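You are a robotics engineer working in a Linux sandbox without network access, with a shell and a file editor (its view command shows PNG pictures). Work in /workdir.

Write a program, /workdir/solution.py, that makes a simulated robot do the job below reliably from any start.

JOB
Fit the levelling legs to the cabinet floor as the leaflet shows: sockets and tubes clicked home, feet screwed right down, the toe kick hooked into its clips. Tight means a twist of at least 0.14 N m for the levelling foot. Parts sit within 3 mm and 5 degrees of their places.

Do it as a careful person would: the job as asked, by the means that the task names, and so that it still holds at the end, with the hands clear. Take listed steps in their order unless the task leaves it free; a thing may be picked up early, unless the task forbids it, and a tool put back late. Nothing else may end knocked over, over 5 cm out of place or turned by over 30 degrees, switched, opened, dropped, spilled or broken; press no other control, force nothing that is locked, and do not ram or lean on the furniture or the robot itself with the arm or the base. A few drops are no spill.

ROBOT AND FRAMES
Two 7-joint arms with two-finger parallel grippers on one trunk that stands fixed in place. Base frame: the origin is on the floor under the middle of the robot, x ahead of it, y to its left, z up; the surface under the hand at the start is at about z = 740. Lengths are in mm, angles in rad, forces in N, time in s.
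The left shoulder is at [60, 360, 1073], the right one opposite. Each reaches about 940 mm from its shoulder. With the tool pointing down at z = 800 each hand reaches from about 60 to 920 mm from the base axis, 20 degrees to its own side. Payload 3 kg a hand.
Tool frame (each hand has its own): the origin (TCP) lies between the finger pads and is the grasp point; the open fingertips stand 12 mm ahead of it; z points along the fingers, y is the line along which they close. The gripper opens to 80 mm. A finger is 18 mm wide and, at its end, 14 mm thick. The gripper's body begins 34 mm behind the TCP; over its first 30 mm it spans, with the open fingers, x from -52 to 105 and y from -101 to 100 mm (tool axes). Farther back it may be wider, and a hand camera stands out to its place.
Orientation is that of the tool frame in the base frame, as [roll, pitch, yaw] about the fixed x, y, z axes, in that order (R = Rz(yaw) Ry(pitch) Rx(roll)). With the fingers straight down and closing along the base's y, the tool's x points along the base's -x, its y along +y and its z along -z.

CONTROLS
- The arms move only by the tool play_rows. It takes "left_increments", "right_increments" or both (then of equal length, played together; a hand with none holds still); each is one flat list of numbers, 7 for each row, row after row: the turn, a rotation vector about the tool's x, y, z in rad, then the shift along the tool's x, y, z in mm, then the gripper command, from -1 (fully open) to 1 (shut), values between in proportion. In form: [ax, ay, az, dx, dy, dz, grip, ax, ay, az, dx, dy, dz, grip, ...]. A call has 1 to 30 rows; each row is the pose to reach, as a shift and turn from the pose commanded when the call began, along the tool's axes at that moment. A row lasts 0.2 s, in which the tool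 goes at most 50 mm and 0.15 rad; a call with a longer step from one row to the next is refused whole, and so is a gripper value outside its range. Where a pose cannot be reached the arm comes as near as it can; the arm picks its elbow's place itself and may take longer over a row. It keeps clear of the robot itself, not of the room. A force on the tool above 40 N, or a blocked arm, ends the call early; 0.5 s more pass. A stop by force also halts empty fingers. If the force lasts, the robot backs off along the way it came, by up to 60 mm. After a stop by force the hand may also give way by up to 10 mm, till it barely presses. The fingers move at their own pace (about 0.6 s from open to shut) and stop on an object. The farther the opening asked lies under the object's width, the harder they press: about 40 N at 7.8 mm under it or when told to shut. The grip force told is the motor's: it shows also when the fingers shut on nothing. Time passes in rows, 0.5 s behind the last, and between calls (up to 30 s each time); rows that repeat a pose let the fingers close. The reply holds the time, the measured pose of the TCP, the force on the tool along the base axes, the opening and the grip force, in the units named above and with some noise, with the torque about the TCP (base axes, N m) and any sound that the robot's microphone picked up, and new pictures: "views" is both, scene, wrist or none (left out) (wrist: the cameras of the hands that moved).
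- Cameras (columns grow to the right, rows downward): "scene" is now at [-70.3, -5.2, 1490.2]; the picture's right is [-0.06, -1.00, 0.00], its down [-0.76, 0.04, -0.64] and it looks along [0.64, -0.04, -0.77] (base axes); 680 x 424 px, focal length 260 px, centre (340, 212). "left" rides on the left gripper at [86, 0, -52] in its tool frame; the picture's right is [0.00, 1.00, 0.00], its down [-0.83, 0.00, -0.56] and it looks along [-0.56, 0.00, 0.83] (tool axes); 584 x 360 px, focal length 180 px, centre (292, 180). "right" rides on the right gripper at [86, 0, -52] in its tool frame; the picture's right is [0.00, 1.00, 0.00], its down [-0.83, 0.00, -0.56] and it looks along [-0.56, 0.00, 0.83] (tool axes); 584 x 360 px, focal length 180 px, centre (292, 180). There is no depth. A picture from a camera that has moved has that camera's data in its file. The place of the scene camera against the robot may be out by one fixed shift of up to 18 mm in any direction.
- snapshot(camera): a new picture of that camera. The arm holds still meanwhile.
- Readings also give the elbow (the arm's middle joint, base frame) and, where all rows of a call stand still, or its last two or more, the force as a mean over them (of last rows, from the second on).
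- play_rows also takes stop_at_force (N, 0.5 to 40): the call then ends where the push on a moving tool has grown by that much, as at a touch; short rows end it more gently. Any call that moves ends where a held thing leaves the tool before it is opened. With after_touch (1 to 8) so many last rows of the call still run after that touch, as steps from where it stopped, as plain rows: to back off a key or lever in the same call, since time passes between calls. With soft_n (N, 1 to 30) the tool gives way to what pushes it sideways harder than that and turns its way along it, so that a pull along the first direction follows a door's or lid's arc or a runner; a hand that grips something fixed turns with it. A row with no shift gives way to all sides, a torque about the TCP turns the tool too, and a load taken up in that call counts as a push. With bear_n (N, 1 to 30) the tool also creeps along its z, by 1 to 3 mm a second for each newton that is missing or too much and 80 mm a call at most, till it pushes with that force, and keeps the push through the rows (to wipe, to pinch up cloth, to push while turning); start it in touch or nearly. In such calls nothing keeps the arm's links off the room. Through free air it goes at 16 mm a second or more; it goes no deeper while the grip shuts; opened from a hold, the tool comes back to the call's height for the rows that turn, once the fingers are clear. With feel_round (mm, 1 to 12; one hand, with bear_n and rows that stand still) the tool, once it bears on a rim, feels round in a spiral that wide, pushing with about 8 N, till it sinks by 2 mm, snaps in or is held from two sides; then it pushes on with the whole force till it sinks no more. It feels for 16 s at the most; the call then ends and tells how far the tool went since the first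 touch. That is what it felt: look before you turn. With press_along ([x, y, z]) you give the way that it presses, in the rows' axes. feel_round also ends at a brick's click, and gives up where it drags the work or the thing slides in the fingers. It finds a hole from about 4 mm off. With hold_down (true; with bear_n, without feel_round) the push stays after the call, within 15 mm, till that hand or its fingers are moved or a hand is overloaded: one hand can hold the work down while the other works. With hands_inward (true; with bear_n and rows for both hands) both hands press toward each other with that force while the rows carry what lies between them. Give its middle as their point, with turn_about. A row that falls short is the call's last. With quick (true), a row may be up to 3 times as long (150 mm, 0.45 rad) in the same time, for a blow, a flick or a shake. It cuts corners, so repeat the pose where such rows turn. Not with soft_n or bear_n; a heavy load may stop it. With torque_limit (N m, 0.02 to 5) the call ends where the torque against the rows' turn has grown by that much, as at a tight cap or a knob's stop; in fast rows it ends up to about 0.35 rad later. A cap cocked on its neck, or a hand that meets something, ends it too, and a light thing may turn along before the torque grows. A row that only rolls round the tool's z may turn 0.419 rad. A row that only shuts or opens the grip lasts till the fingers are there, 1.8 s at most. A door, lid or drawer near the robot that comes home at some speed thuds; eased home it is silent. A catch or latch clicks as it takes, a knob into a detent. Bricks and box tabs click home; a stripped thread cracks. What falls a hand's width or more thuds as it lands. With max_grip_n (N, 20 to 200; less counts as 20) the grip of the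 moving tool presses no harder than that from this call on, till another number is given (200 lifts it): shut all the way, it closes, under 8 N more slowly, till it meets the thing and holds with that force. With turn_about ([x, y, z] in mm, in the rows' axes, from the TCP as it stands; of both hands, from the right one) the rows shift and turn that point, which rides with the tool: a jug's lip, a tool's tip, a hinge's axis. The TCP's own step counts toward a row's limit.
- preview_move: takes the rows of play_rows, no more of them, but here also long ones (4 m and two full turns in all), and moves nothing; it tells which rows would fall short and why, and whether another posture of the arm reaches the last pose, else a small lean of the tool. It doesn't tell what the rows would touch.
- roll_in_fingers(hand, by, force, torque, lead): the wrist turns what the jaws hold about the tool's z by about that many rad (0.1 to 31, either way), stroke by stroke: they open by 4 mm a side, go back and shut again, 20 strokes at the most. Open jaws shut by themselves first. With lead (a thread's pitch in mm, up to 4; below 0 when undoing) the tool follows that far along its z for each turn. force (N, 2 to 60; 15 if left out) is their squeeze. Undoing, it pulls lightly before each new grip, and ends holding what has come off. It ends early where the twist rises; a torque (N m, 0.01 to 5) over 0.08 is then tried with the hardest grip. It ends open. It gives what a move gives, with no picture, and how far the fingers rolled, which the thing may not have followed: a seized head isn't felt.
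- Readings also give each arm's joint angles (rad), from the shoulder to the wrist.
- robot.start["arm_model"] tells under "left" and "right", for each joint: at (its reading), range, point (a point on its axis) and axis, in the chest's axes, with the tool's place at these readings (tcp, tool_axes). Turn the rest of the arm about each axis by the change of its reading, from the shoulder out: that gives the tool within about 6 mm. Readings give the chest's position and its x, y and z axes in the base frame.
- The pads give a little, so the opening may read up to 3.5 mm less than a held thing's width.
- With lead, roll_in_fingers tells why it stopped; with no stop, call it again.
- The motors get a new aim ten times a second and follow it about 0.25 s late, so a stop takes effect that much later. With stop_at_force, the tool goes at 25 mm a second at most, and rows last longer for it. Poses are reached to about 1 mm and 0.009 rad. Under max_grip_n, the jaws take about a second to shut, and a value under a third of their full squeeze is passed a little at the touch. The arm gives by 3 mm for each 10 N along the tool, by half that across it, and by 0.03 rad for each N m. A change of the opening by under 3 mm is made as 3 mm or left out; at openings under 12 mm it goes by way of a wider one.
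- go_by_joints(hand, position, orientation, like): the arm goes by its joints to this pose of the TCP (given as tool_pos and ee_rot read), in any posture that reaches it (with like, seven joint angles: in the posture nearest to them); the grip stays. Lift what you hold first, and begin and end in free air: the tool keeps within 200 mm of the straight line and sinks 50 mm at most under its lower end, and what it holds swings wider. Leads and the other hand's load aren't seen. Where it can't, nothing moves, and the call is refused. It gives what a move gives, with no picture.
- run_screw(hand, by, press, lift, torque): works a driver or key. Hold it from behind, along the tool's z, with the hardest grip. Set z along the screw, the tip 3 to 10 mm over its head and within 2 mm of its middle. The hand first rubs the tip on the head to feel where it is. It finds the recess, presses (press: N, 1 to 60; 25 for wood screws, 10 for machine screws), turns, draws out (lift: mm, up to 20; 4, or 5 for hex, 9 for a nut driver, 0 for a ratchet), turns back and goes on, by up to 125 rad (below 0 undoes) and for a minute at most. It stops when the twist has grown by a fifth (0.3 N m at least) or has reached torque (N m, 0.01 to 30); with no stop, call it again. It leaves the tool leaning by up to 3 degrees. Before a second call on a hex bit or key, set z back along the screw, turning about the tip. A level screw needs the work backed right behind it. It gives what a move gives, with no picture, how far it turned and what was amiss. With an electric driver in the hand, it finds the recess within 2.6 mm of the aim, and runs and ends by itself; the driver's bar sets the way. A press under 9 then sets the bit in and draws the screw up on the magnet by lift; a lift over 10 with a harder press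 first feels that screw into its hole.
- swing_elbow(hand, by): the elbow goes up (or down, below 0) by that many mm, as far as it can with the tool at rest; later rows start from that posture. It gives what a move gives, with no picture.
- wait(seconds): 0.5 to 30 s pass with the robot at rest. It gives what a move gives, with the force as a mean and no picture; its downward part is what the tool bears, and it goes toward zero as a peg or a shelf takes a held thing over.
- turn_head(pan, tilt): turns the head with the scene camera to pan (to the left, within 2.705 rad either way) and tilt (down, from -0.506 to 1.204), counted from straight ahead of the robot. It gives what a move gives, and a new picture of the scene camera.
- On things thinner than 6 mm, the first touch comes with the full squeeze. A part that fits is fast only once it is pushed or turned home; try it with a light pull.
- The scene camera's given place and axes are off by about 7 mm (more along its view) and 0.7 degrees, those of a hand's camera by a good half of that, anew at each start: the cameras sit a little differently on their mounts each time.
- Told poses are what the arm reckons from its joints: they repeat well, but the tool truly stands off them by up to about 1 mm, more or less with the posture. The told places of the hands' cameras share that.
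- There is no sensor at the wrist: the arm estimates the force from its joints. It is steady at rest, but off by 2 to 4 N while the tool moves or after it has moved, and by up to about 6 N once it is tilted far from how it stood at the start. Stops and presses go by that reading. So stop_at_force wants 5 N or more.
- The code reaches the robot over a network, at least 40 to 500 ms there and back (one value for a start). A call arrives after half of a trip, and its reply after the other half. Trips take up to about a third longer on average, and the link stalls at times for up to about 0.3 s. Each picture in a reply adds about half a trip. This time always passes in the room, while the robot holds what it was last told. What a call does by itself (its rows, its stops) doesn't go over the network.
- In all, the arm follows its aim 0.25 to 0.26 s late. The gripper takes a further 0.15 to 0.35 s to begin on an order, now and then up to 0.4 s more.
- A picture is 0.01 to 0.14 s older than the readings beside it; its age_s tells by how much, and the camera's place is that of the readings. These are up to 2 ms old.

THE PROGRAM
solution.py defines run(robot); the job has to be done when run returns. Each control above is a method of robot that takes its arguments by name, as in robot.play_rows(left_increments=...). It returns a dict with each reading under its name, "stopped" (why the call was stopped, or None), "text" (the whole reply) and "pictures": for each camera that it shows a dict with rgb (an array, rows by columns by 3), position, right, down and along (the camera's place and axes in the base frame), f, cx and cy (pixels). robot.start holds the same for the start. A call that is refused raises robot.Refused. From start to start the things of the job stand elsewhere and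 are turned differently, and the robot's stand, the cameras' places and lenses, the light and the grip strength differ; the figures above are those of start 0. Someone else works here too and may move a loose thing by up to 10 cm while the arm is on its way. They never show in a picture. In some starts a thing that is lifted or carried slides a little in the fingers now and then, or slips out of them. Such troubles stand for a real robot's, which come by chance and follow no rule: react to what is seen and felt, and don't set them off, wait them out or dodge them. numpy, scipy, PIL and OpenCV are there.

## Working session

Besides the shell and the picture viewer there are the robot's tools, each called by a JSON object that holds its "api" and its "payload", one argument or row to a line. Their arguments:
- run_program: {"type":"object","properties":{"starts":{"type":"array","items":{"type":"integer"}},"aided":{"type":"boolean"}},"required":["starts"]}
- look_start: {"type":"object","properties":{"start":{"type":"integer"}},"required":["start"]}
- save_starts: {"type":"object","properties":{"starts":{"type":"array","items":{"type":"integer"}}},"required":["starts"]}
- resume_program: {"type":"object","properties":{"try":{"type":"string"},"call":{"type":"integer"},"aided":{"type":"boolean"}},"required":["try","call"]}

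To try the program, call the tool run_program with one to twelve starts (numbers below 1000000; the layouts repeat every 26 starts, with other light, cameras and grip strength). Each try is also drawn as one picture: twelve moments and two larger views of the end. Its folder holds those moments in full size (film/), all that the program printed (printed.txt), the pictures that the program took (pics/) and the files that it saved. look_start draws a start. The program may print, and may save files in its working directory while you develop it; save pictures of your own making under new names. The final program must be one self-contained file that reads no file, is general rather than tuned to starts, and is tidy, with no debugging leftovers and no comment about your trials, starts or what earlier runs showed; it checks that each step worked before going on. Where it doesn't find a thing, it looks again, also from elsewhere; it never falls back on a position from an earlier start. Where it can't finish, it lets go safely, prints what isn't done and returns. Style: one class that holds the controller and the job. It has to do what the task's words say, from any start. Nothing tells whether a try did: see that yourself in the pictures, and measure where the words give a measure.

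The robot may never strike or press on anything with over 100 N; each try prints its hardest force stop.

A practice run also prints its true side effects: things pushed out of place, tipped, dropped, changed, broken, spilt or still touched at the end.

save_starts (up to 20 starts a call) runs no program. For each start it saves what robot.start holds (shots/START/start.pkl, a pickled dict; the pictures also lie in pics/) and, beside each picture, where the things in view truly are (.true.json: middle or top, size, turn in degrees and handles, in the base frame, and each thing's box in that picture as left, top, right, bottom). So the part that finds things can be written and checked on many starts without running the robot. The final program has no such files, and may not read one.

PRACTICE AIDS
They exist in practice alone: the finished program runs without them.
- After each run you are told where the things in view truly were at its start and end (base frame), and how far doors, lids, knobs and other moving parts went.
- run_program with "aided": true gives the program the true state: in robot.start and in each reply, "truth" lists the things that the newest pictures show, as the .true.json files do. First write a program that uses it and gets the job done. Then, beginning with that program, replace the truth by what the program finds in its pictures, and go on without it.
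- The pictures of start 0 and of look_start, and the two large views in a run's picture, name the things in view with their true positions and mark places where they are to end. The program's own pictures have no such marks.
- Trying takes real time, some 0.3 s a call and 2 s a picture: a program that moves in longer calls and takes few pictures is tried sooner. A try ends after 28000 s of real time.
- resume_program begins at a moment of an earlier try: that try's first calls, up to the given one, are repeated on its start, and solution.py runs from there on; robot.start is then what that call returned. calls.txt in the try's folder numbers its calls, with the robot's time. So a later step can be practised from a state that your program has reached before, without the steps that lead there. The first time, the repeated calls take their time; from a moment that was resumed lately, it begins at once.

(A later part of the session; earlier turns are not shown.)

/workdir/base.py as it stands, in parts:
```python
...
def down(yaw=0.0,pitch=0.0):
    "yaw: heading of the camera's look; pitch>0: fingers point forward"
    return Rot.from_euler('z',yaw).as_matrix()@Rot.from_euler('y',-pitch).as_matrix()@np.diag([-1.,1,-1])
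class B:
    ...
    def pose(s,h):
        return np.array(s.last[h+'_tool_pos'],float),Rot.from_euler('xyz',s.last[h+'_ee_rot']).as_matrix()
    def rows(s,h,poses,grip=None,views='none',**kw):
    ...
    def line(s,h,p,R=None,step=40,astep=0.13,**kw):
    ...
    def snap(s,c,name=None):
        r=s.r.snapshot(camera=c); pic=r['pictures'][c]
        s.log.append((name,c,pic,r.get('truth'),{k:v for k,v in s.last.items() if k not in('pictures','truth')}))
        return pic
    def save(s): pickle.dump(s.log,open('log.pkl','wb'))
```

```bash
cd /workdir; ls runs/003_start0 runs/003_start0/pics | head -80; head -c 2500 runs/003_start0/printed.txt; cat runs/003_start0/calls.txt | head -20
cat > sheet.py <<'E'
import pickle,sys,cv2,numpy as np
def sheet(log,names,out,scale=2,crop=None,cols=2):
    ims=[]
    for n in names:
        e=[x for x in log if x[0]==n][0]; im=e[2]['rgb'][:,:,::-1]
        if e[1]!='scene': im=im[::-1,::-1]
        if crop: im=im[crop[1]:crop[3],crop[0]:crop[2]]
        im=cv2.resize(np.ascontiguousarray(im),None,fx=scale,fy=scale,interpolation=cv2.INTER_CUBIC)
        cv2.putText(im,n,(5,20),0,0.7,(0,255,255),2); ims.append(im)
    while len(ims)%cols: ims.append(ims[0]*0)
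    cv2.imwrite(out,np.vstack([np.hstack(ims[i:i+cols]) for i in range(0,len(ims),cols)]))
E
python3 -c "
from sheet import *
log=pickle.load(open('runs/003_start0/log.pkl','rb'))
sheet(log,['leaf1','leaf2'],'tmp/a.png',2.5,None,1)
sheet(log,['clip0','clip1','foot0','foot1'],'tmp/b.png',4,(192,110,392,250))
sheet(log,['sock0','sock1','sock2','tube0','tube1','hole'],'tmp/c.png',4,(192,110,392,250))
sheet(log,['kick0','kick1','kick2','foot2'],'tmp/d.png',1.6)
"
```

```text
runs/003_start0:
calls.txt
film
film.png
log.pkl
pics
printed.txt
solution.py

runs/003_start0/pics:
000_left.json
000_left.png
000_right.json
000_right.png
000_scene.json
000_scene.png
002_scene.json
002_scene.png
003_scene.json
003_scene.png
005_right.json
005_right.png
007_right.json
007_right.png
010_right.json
010_right.png
012_right.json
012_right.png
016_right.json
016_right.png
018_right.json
018_right.png
021_right.json
021_right.png
024_right.json
024_right.png
026_right.json
026_right.png
030_right.json
030_right.png
032_right.json
032_right.png
034_right.json
034_right.png
038_left.json
038_left.png
040_left.json
040_left.png
043_left.json
043_left.png
045_left.json
045_left.png
048_left.json
048_left.png
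050_left.json
050_left.png
{'stopped': <class 'NoneType'>, 'text': <class 'str'>, 'time': <class 'float'>, 'left_tool_pos': <class 'list'>, 'left_ee_rot': <class 'list'>, 'left_ft_force': <class 'list'>, 'left_torque': <class 'list'>, 'left_width': <class 'float'>, 'left_gripper_force': <class 'float'>, 'left_joint angles': <class 'list'>, 'left_elbow': <class 'list'>, 'right_tool_pos': <class 'list'>, 'right_ee_rot': <class 'list'>, 'right_ft_force': <class 'list'>, 'right_torque': <class 'list'>, 'right_width': <class 'float'>, 'right_gripper_force': <class 'float'>, 'right_joint angles': <class 'list'>, 'right_elbow': <class 'list'>, 'chest position': <class 'list'>, 'chest axes': <class 'list'>, 'head pan, tilt': <class 'list'>, 'truth': <class 'list'>, 'pictures': <class 'dict'>, 'arm_model': <class 'dict'>}
['Refused', 'start']
time: 1.8
left_tool_pos: [514.8, 335.1, 1021.2]
left_ee_rot: [-3.141, 0.0, 3.141]
left_ft_force: [-0.1, 0.0, 0.3]
left_torque: [0.03, 0.01, 0.03]
left_width: 79.9
left_gripper_force: 0.1
left_joint angles: [-0.003, -0.213, 0.058, 2.445, 0.016, 0.909, 0.044]
left_elbow: [74.0, 355.0, 1399.0]
right_tool_pos: [530.2, -300.1, 1040.0]
right_ee_rot: [3.138, 0.002, 3.142]
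right_ft_force: [-0.5, 1.0, 0.0]
right_torque: [-0.2, 0.01, 0.12]
right_width: 79.9
right_gripper_force: 0.0
right_joint angles: [0.192, -0.183, -0.066, 2.363, -0.01, 0.96, 0.134]
right_elbow: [84.0, -361.1, 1398.8]
right joints allow a turn about the tool's z of: [1.92, -3.84]
chest position: [-0.0, 0.3, 1073.0]
chest axes: [[1.0, -0.0001, 0.0], [0.0001, 1.0, -0.0002], [0.0, 0.0002, 1.0]]
head pan, tilt: [-0.056, 0.873]
time: 3.3
left_tool_pos: [514.7, 335.1, 1021.3]
left_ee_rot: [-3.141, 0.0, 3.141]
left_ft_force: [0.0, 0.2, -0.1]
left_torque: [0.0, 0.03, 0.02]
left_width: 79.9
left_gripper_force: 0.0
left_joint angles: [-0.003, -0.213, 0.058, 2.445, 0.016, 0.909, 0.044]
left_elbow: [73.1, 355.0, 1399.1]
right_tool_pos: [530.0, -300.3, 1039.9]
right_ee_rot: [-3.142, 0.0, 3.141]
right_ft_force: [-0.9, 0.5, 0.1]
right_torque: [-0.16, -0.03, 0.11]
right_width: 79.9
right_gripper_force: 0.0
right_joint angles: [0.192, -0.183, -0.065, 2.363, -0.014, 0.962, 0.138]
right_elbow: [84.0, -361.1, 1398.8]
chest position: [-0.0, 0.1, 1073.0]
chest axes: [[1.0, 0.0, 0.0], [0.0, 1.0, 0.0], [0.0, 0.0, 1.0]]
head pan, tilt: [0.002, 0.651]
clip0 [ 494.8 -233.5  813.5] [0.14, 0.265, 0.126, 2.546, -0.105, 0.332, 0.358] [219.0, -327.0, 1356.3]
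clip1 [ 549.6 -347.4  821.4] [-0.014, 0.311, 0.037, 2.424, -0.009, 01 1.8 s play_rows
2 1.9 s snapshot
3 3.3 s turn_head
4 5.6 s play_rows
5 5.8 s snapshot
6 7.3 s play_rows
7 7.4 s snapshot
8 8.9 s play_rows
9 9.1 s snapshot
10 10.4 s play_rows
11 10.5 s snapshot
12 12.8 s play_rows
13 14.5 s play_rows
14 14.6 s snapshot
15 16.1 s play_rows
16 16.3 s snapshot
17 17.8 s play_rows
18 19.2 s play_rows
19 19.3 s snapshot
20 21.1 s play_rows
```

View /workdir/tmp/a.png

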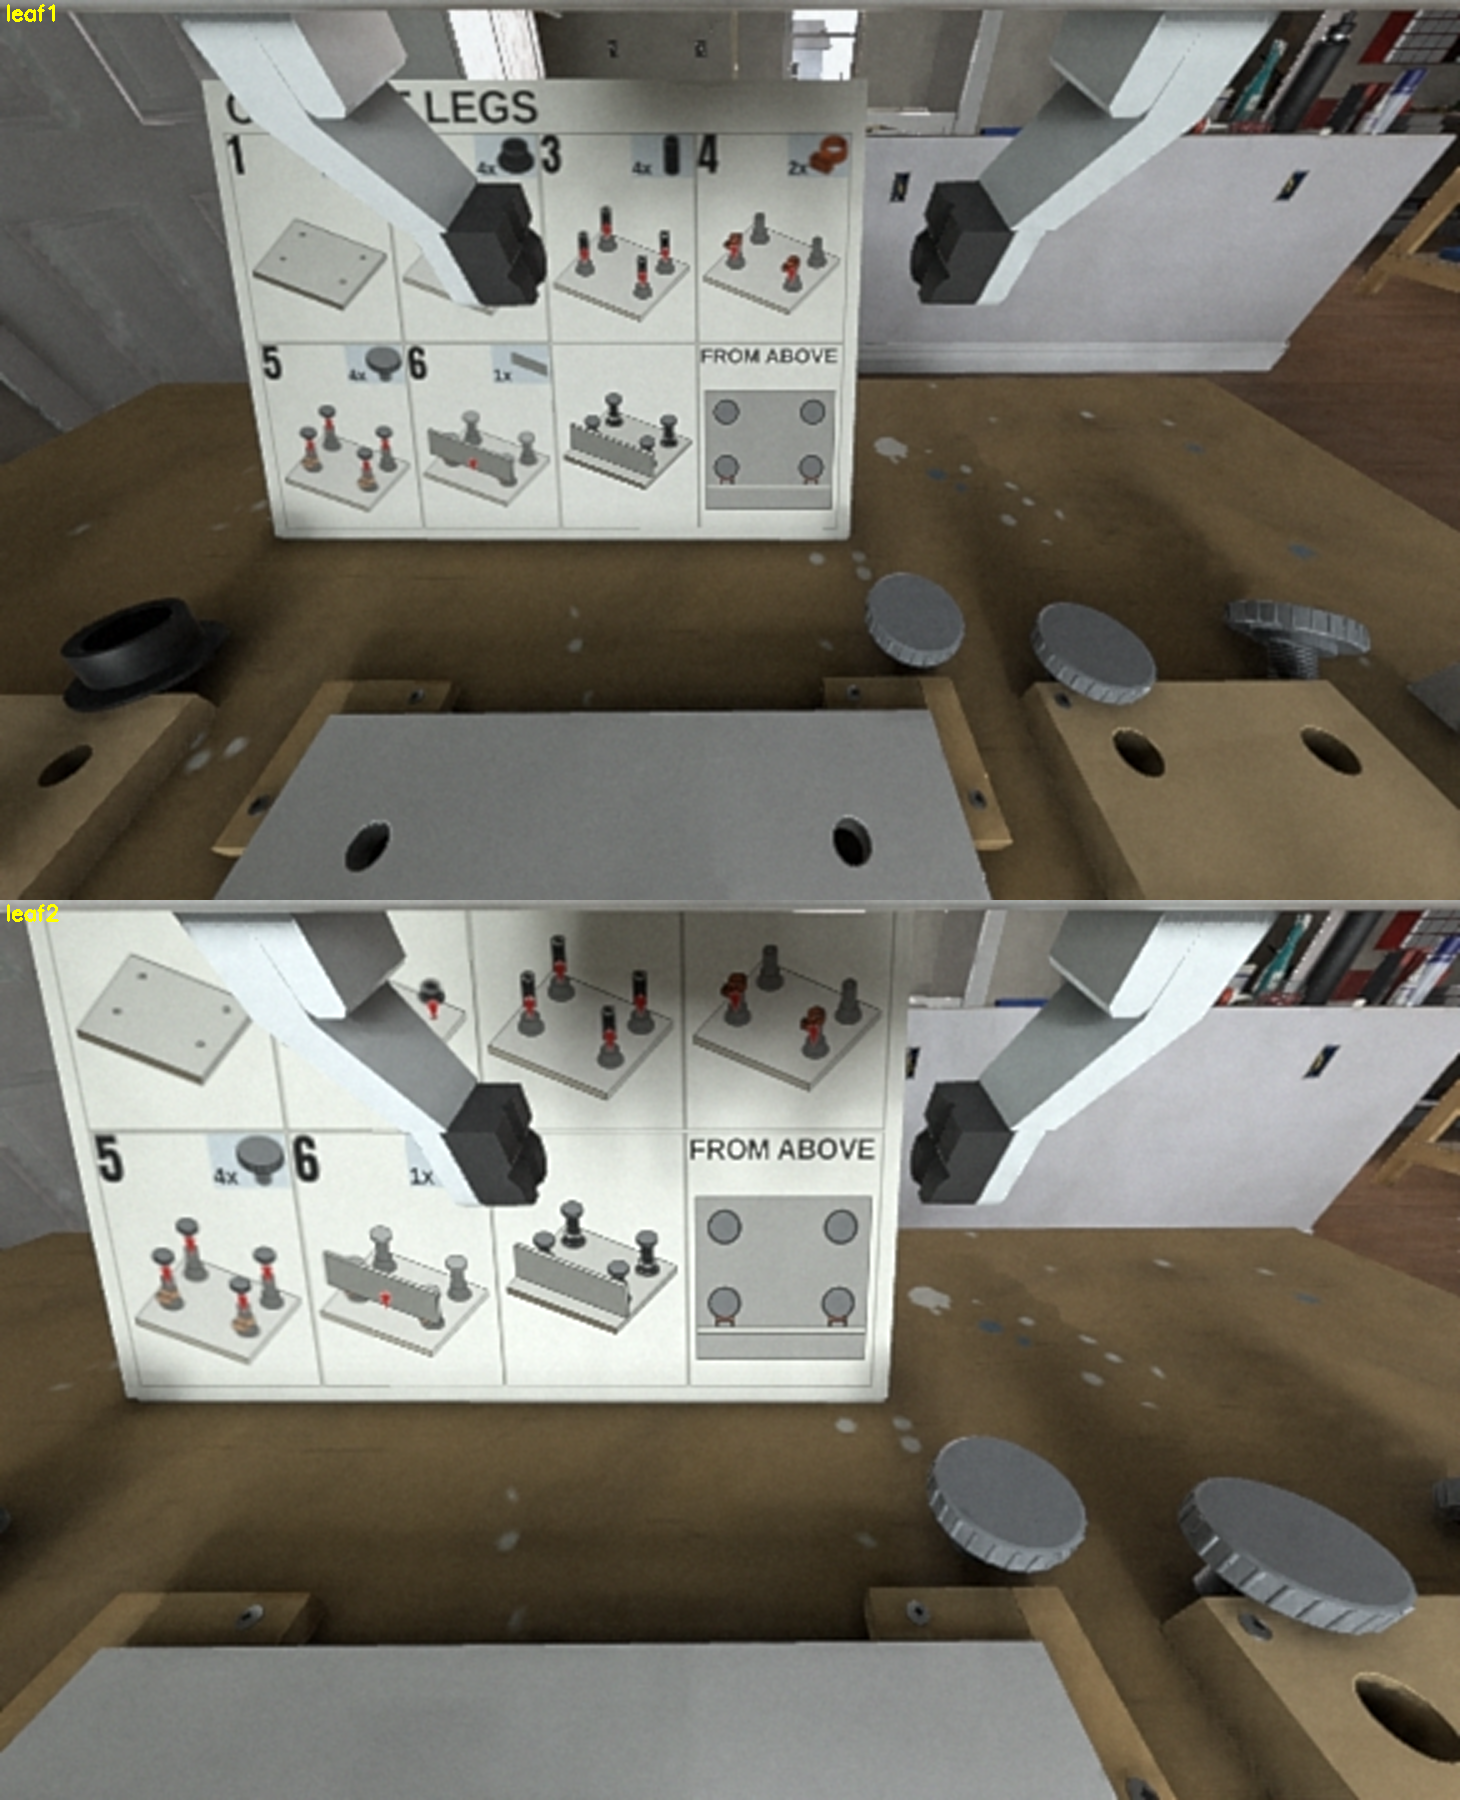

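View /workdir/tmp/b.png

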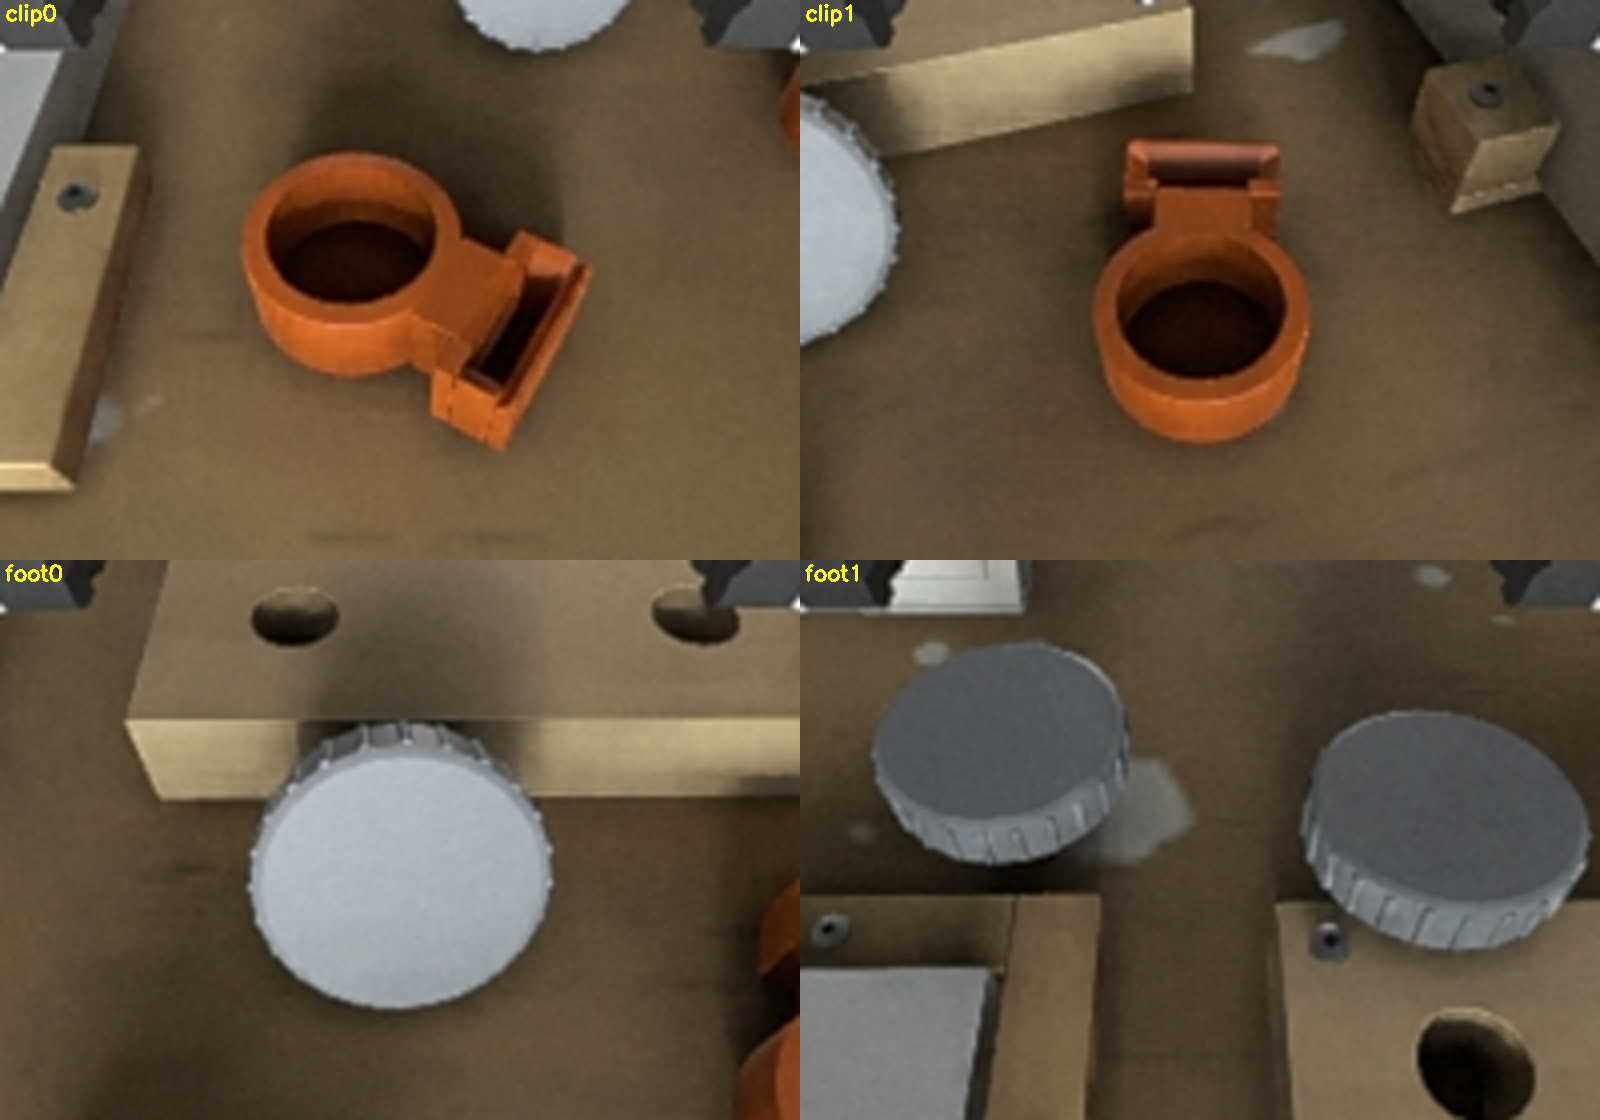

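View /workdir/tmp/c.png

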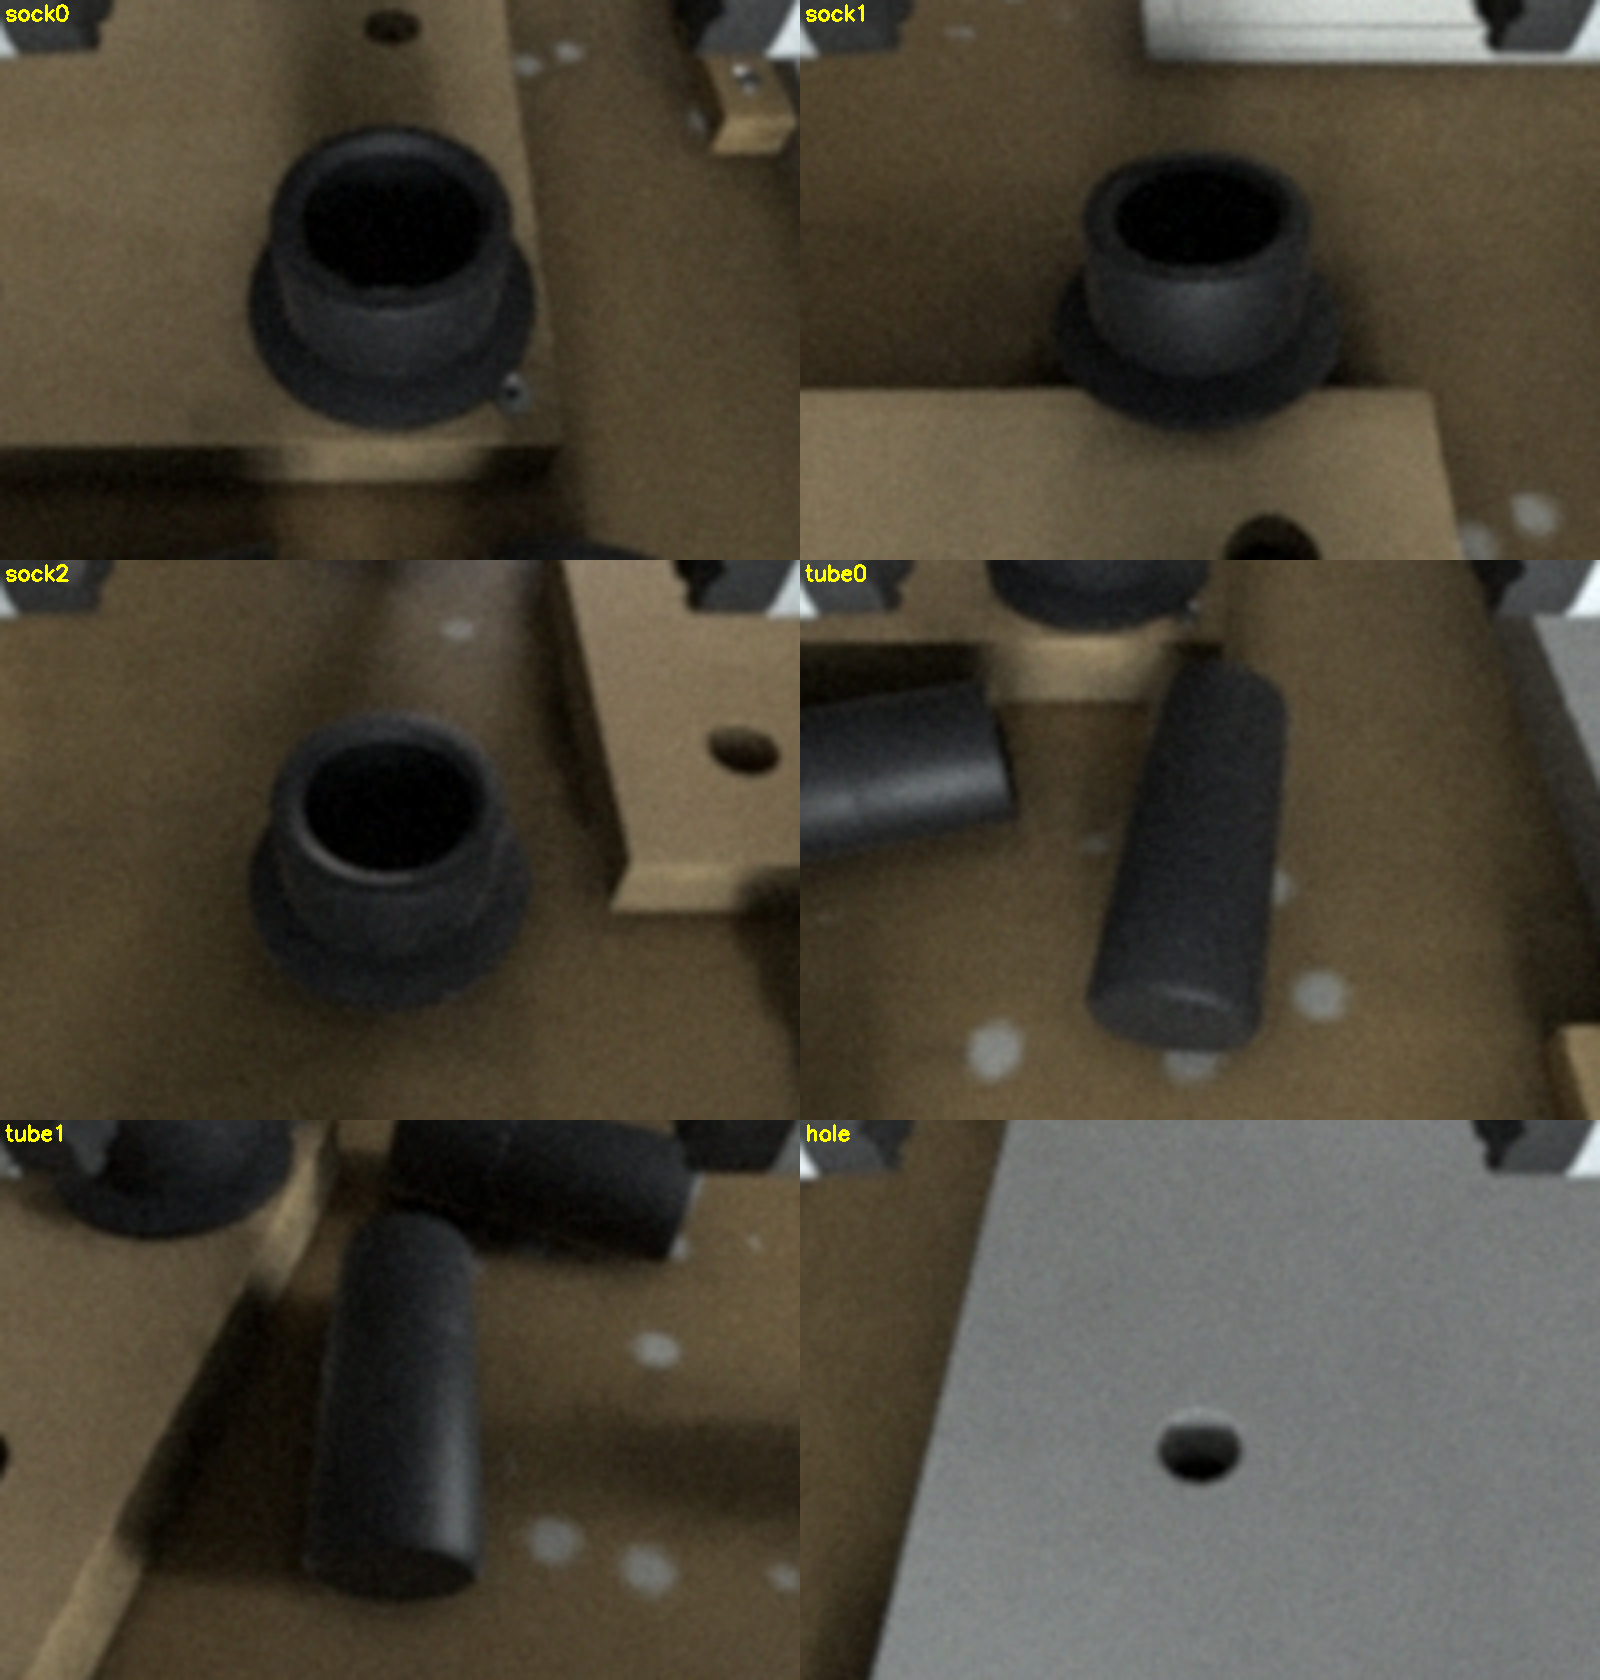

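View /workdir/tmp/d.png

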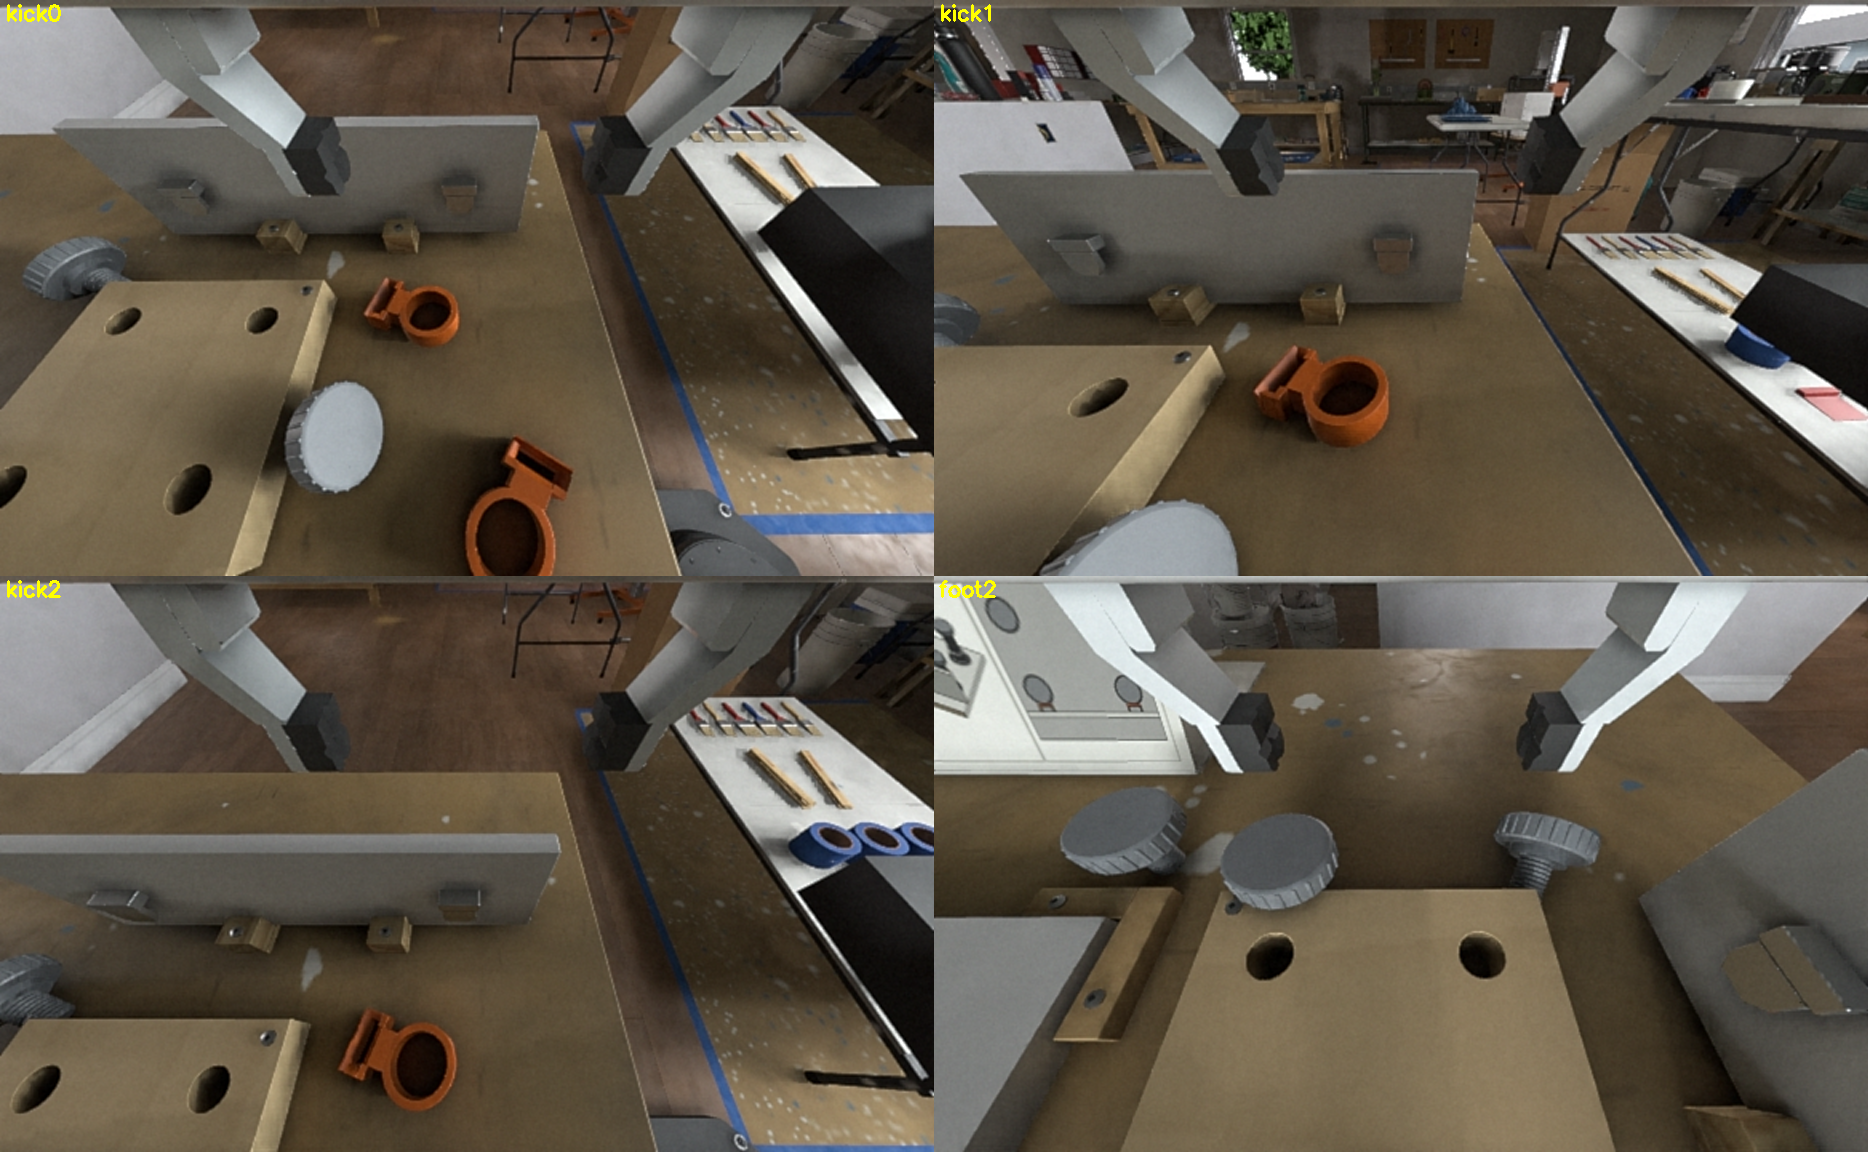

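```bash
cd /workdir; python3 -c "
import cv2,numpy as np
ims=[]
for s in [1,3,4,5,6,9,12,14,17,20,25,27,30,33,36,39]:
    im=cv2.imread(f'shots/{s}/pics/000_right.png')[::-1,::-1][60:].copy()
    im=cv2.resize(im,None,fx=.75,fy=.75,interpolation=cv2.INTER_AREA)
    cv2.putText(im,str(s),(5,20),0,0.7,(0,255,255),2); ims.append(im)
cv2.imwrite('tmp/a.png',np.vstack([np.hstack(ims[i:i+4]) for i in range(0,16,4)]))
"
```

```text
(no output)
```

View /workdir/tmp/a.png

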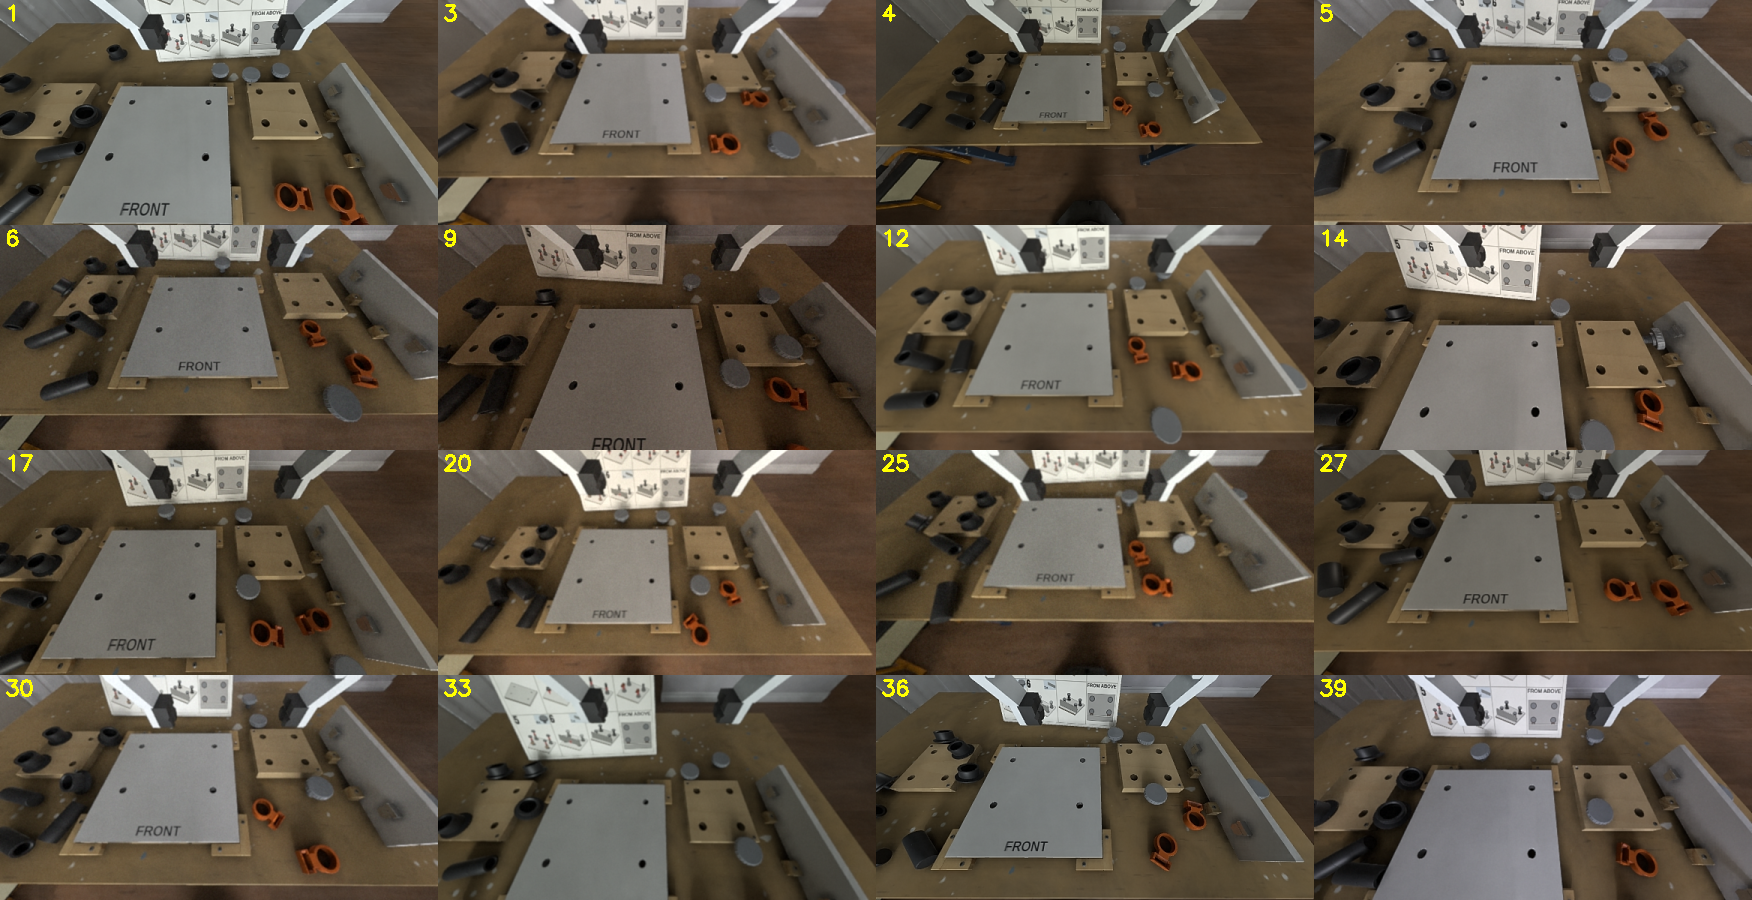

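```bash
cd /workdir; cat > e2.py <<'E'
def look(b,h,target,d,name,yaw=0.,pitch=0.):
    R=down(yaw,pitch); cam=np.array([86,0,-52.]); al=np.array([-.56,0,.83])
    p=np.array(target,float)-R@(cam+al*d)
    b.line(h,p,R); b.r.wait(seconds=0.5); b.snap(h,name); print(name,b.pose(h)[0],b.last[h+'_joint angles'])
def hold(b,h,grip,n=5,**kw):
    b.rows(h,[b.cmd[h]]*n,grip=grip,**kw); print('width',b.last[h+'_width'],b.last[h+'_gripper_force'])
def run(robot):
    b=B(robot)
    c=[630,-10,758]
    b.line('left',[450,400,1000],down(0,0))
    for i,(y,p,d) in enumerate([(0,0,250),(1.4,0,250),(1.4,-0.4,220),(0.5,-0.5,200),(-1.0,0,250),(-1.3,-0.4,200),(0,0.2,300)]):
        look(b,'right',c,d,f'calR{i}',y,p)
    b.line('right',[450,-400,1000],down(0,0))
    for i,(y,p,d) in enumerate([(0,0,250),(-1.4,0,250),(-1.4,-0.4,220),(-0.5,-0.5,200),(1.0,0,250),(1.3,-0.4,200),(0,0.2,300)]):
        look(b,'left',c,d,f'calL{i}',y,p)
    b.line('left',[641,246,900],down(0,0))
    b.line('left',[641,246,779]); hold(b,'left',1); b.snap('left','sockheld0')
    b.line('left',[641,246,900]); b.snap('left','sockheld1')
    b.line('left',[600,60,950])
    # right camera looks at the left hand
    b.line('right',[600,-200,960],down(1.57,0.9)); b.snap('right','side0')
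    b.line('left',[600,60,950],down(-1.57,0));  b.snap('right','side1')
    b.line('left',[600,60,950],down(1.57,0));  b.snap('right','side2')
    b.line('left',[600,-10,950],down(1.57,0));
    b.line('right',[600,-110,930],down(1.57,0.7)); b.snap('right','side3')
    b.line('right',[600,-250,960],down(0,0))
    b.line('left',[500,400,1000],down(0,0))
    b.line('right',[792,-161,850],down(0,0))
    b.line('right',[792,-161,776]); hold(b,'right',1); b.snap('right','footheld0')
    b.line('right',[792,-161,850]); b.snap('right','footheld1')
    b.line('right',[600,-60,950])
    b.line('right',[600,-60,950],down(-1.57,0))
    b.line('left',[600,200,960],down(-1.57,0.9)); b.snap('left','side4')
    b.line('left',[600,60,900],down(-1.57,0.9)); b.snap('left','side5')
    b.save()
E
cat base.py e2.py > solution.py
```

```text
(no output)
```

{"api": "run_program", "payload": {
  "starts": [0],
  "aided": true
}}

```text
start 0: the program ran to its end; ended at 107 s after 74 calls; force stops 0; side effects: wl socket is still touched; wl foot is still touched; picture: runs/004_start0/film.png
truly, at the start (base frame, mm): toe kick clip middle [487.0, -234.0, 749.0], turned -31.0 degrees; toe kick clip middle [547.0, -347.0, 749.0], turned 72.0 degrees; toe kick board middle [615.0, -430.0, 791.0], turned 0.0 degrees; leg socket middle [610.0, 414.0, 760.0], turned -52.0 degrees; leg tube middle [571.0, 297.0, 755.0], turned 104.0 degrees; levelling foot middle [588.0, -268.0, 757.0], turned -154.0 degrees; leg socket middle [641.0, 246.0, 766.0], turned -90.0 degrees; leg tube middle [424.0, 276.0, 755.0], turned 9.0 degrees; levelling foot middle [792.0, -161.0, 760.0], turned -77.0 degrees; leg socket middle [752.0, 411.0, 760.0], turned 44.0 degrees; leg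 tube middle [555.0, 221.0, 755.0], turned 172.0 degrees; levelling foot middle [770.0, -245.0, 762.0], turned -123.0 degrees; leg socket middle [780.0, 258.0, 761.0], turned -2.0 degrees; leg tube middle [487.0, 426.0, 755.0], turned -64.0 degrees; levelling foot middle [780.0, -373.0, 757.0], turned 103.0 degrees; cabinet floor panel middle [610.0, -10.0, 749.0], turned -90.0 degrees
truly, at the end (base frame, mm): toe kick clip middle [487.0, -234.0, 749.0], turned -31.0 degrees; toe kick clip middle [547.0, -347.0, 749.0], turned 72.0 degrees; toe kick board middle [615.0, -430.0, 791.0], turned 0.0 degrees; leg socket middle [610.0, 414.0, 760.0], turned -52.0 degrees; leg tube middle [571.0, 297.0, 755.0], turned 104.0 degrees; levelling foot middle [588.0, -268.0, 757.0], turned -154.0 degrees; leg socket middle [599.0, 50.0, 892.0], turned -180.0 degrees; leg tube middle [424.0, 276.0, 755.0], turned 9.0 degrees; levelling foot middle [600.0, -62.0, 935.0], turned -150.0 degrees; leg tube middle [555.0, 221.0, 755.0], turned 172.0 degrees; levelling foot middle [770.0, -245.0, 762.0], turned -123.0 degrees; leg socket middle [780.0, 258.0, 761.0], turned -2.0 degrees; leg tube middle [487.0, 426.0, 755.0], turned -64.0 degrees; levelling foot middle [780.0, -373.0, 757.0], turned 103.0 degrees; cabinet floor panel middle [610.0, -10.0, 749.0], turned -90.0 degrees; cabinet leg leaflet middle [971.0, 62.0, 873.0], turned -91.0 degrees
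calR0 [575.8  -9.6 914.1] [0.45, 0.419, 0.155, 1.925, -0.087, 0.805, 0.654]
calR1 [620.7 -63.4 914.4] [0.162, 0.468, 0.353, 1.876, -0.216, 0.833, -0.773]
calR2 [632.7   6.7 892.9] [0.476, 0.803, 0.237, 1.316, -0.442, 1.375, -0.571]
calR3 [655.4   4.4 870.4] [0.642, 1.312, -0.387, 0.45, 0.368, 1.904, -0.024]
calR4 [601.4  35.6 914.3] [1.218, 0.668, -0.696, 1.698, 0.511, 0.962, 1.328]
calR5 [635.5 -29.3 873.3] [0.908, 0.656, -0.531, 1.768, 0.935, 0.937, 1.15]
calR6 [509.6  -8.4 934.5] [1.384, 0.255, -0.7, 2.253, 0.066, 0.538, 0.66]
calL0 [575.6  -9.8 913.6] [0.351, 0.464, 0.295, 1.873, -0.178, 0.834, 0.738]
calL1 [620.7  42.9 913.1] [0.07, 0.525, 0.494, 1.831, -0.323, 0.864, -0.682]
calL2 [632.9 -26.4 893.1] [0.431, 0.867, 0.353, 1.227, -0.518, 1.436, -0.524]
short 10.106862170017967 time: 44.8
left_tool_pos: [649.8, -25.2, 876.5]
left_ee_rot: [-3.133, -0.471, 2.381]
left_ft_force: [-0.5, -0.3, 0.0]
left_torque: [0.13, -0.19, -0.09]
left_width: 79.9
left_gripper_force: 0.0
left_joint angles: [0.529, 1.285, 0.257, 0.468, -0.295, 1.873, -0.117]
left_elbow: [330.0, 177.2, 1086.1]
l
calL3 [649.8 -25.2 876.5] [0.529, 1.285, 0.257, 0.468, -0.295, 1.873, -0.117]
calL4 [600.7 -55.4 914. ] [0.609, 0.576, 0.054, 1.663, -0.04, 0.902, 1.682]
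calL5 [635.5  10.7 873.6] [0.298, 0.607, 0.204, 1.777, 0.415, 0.735, 1.463]
calL6 [510.5  -9.8 935.7] [0.518, 0.23, 0.185, 2.194, -0.309, 0.588, 0.942]
width 41.5 39.7
width 47.5 39.6
```

```bash
cd /workdir; python3 -c "
from sheet import *
log=pickle.load(open('runs/004_start0/log.pkl','rb'))
sheet(log,['side0','side1','side2','side3','side4','side5'],'tmp/a.png',1.5)
sheet(log,['sockheld0','sockheld1','footheld0','footheld1'],'tmp/b.png',3,(172,10,412,180))
"
```

```text
(no output)
```

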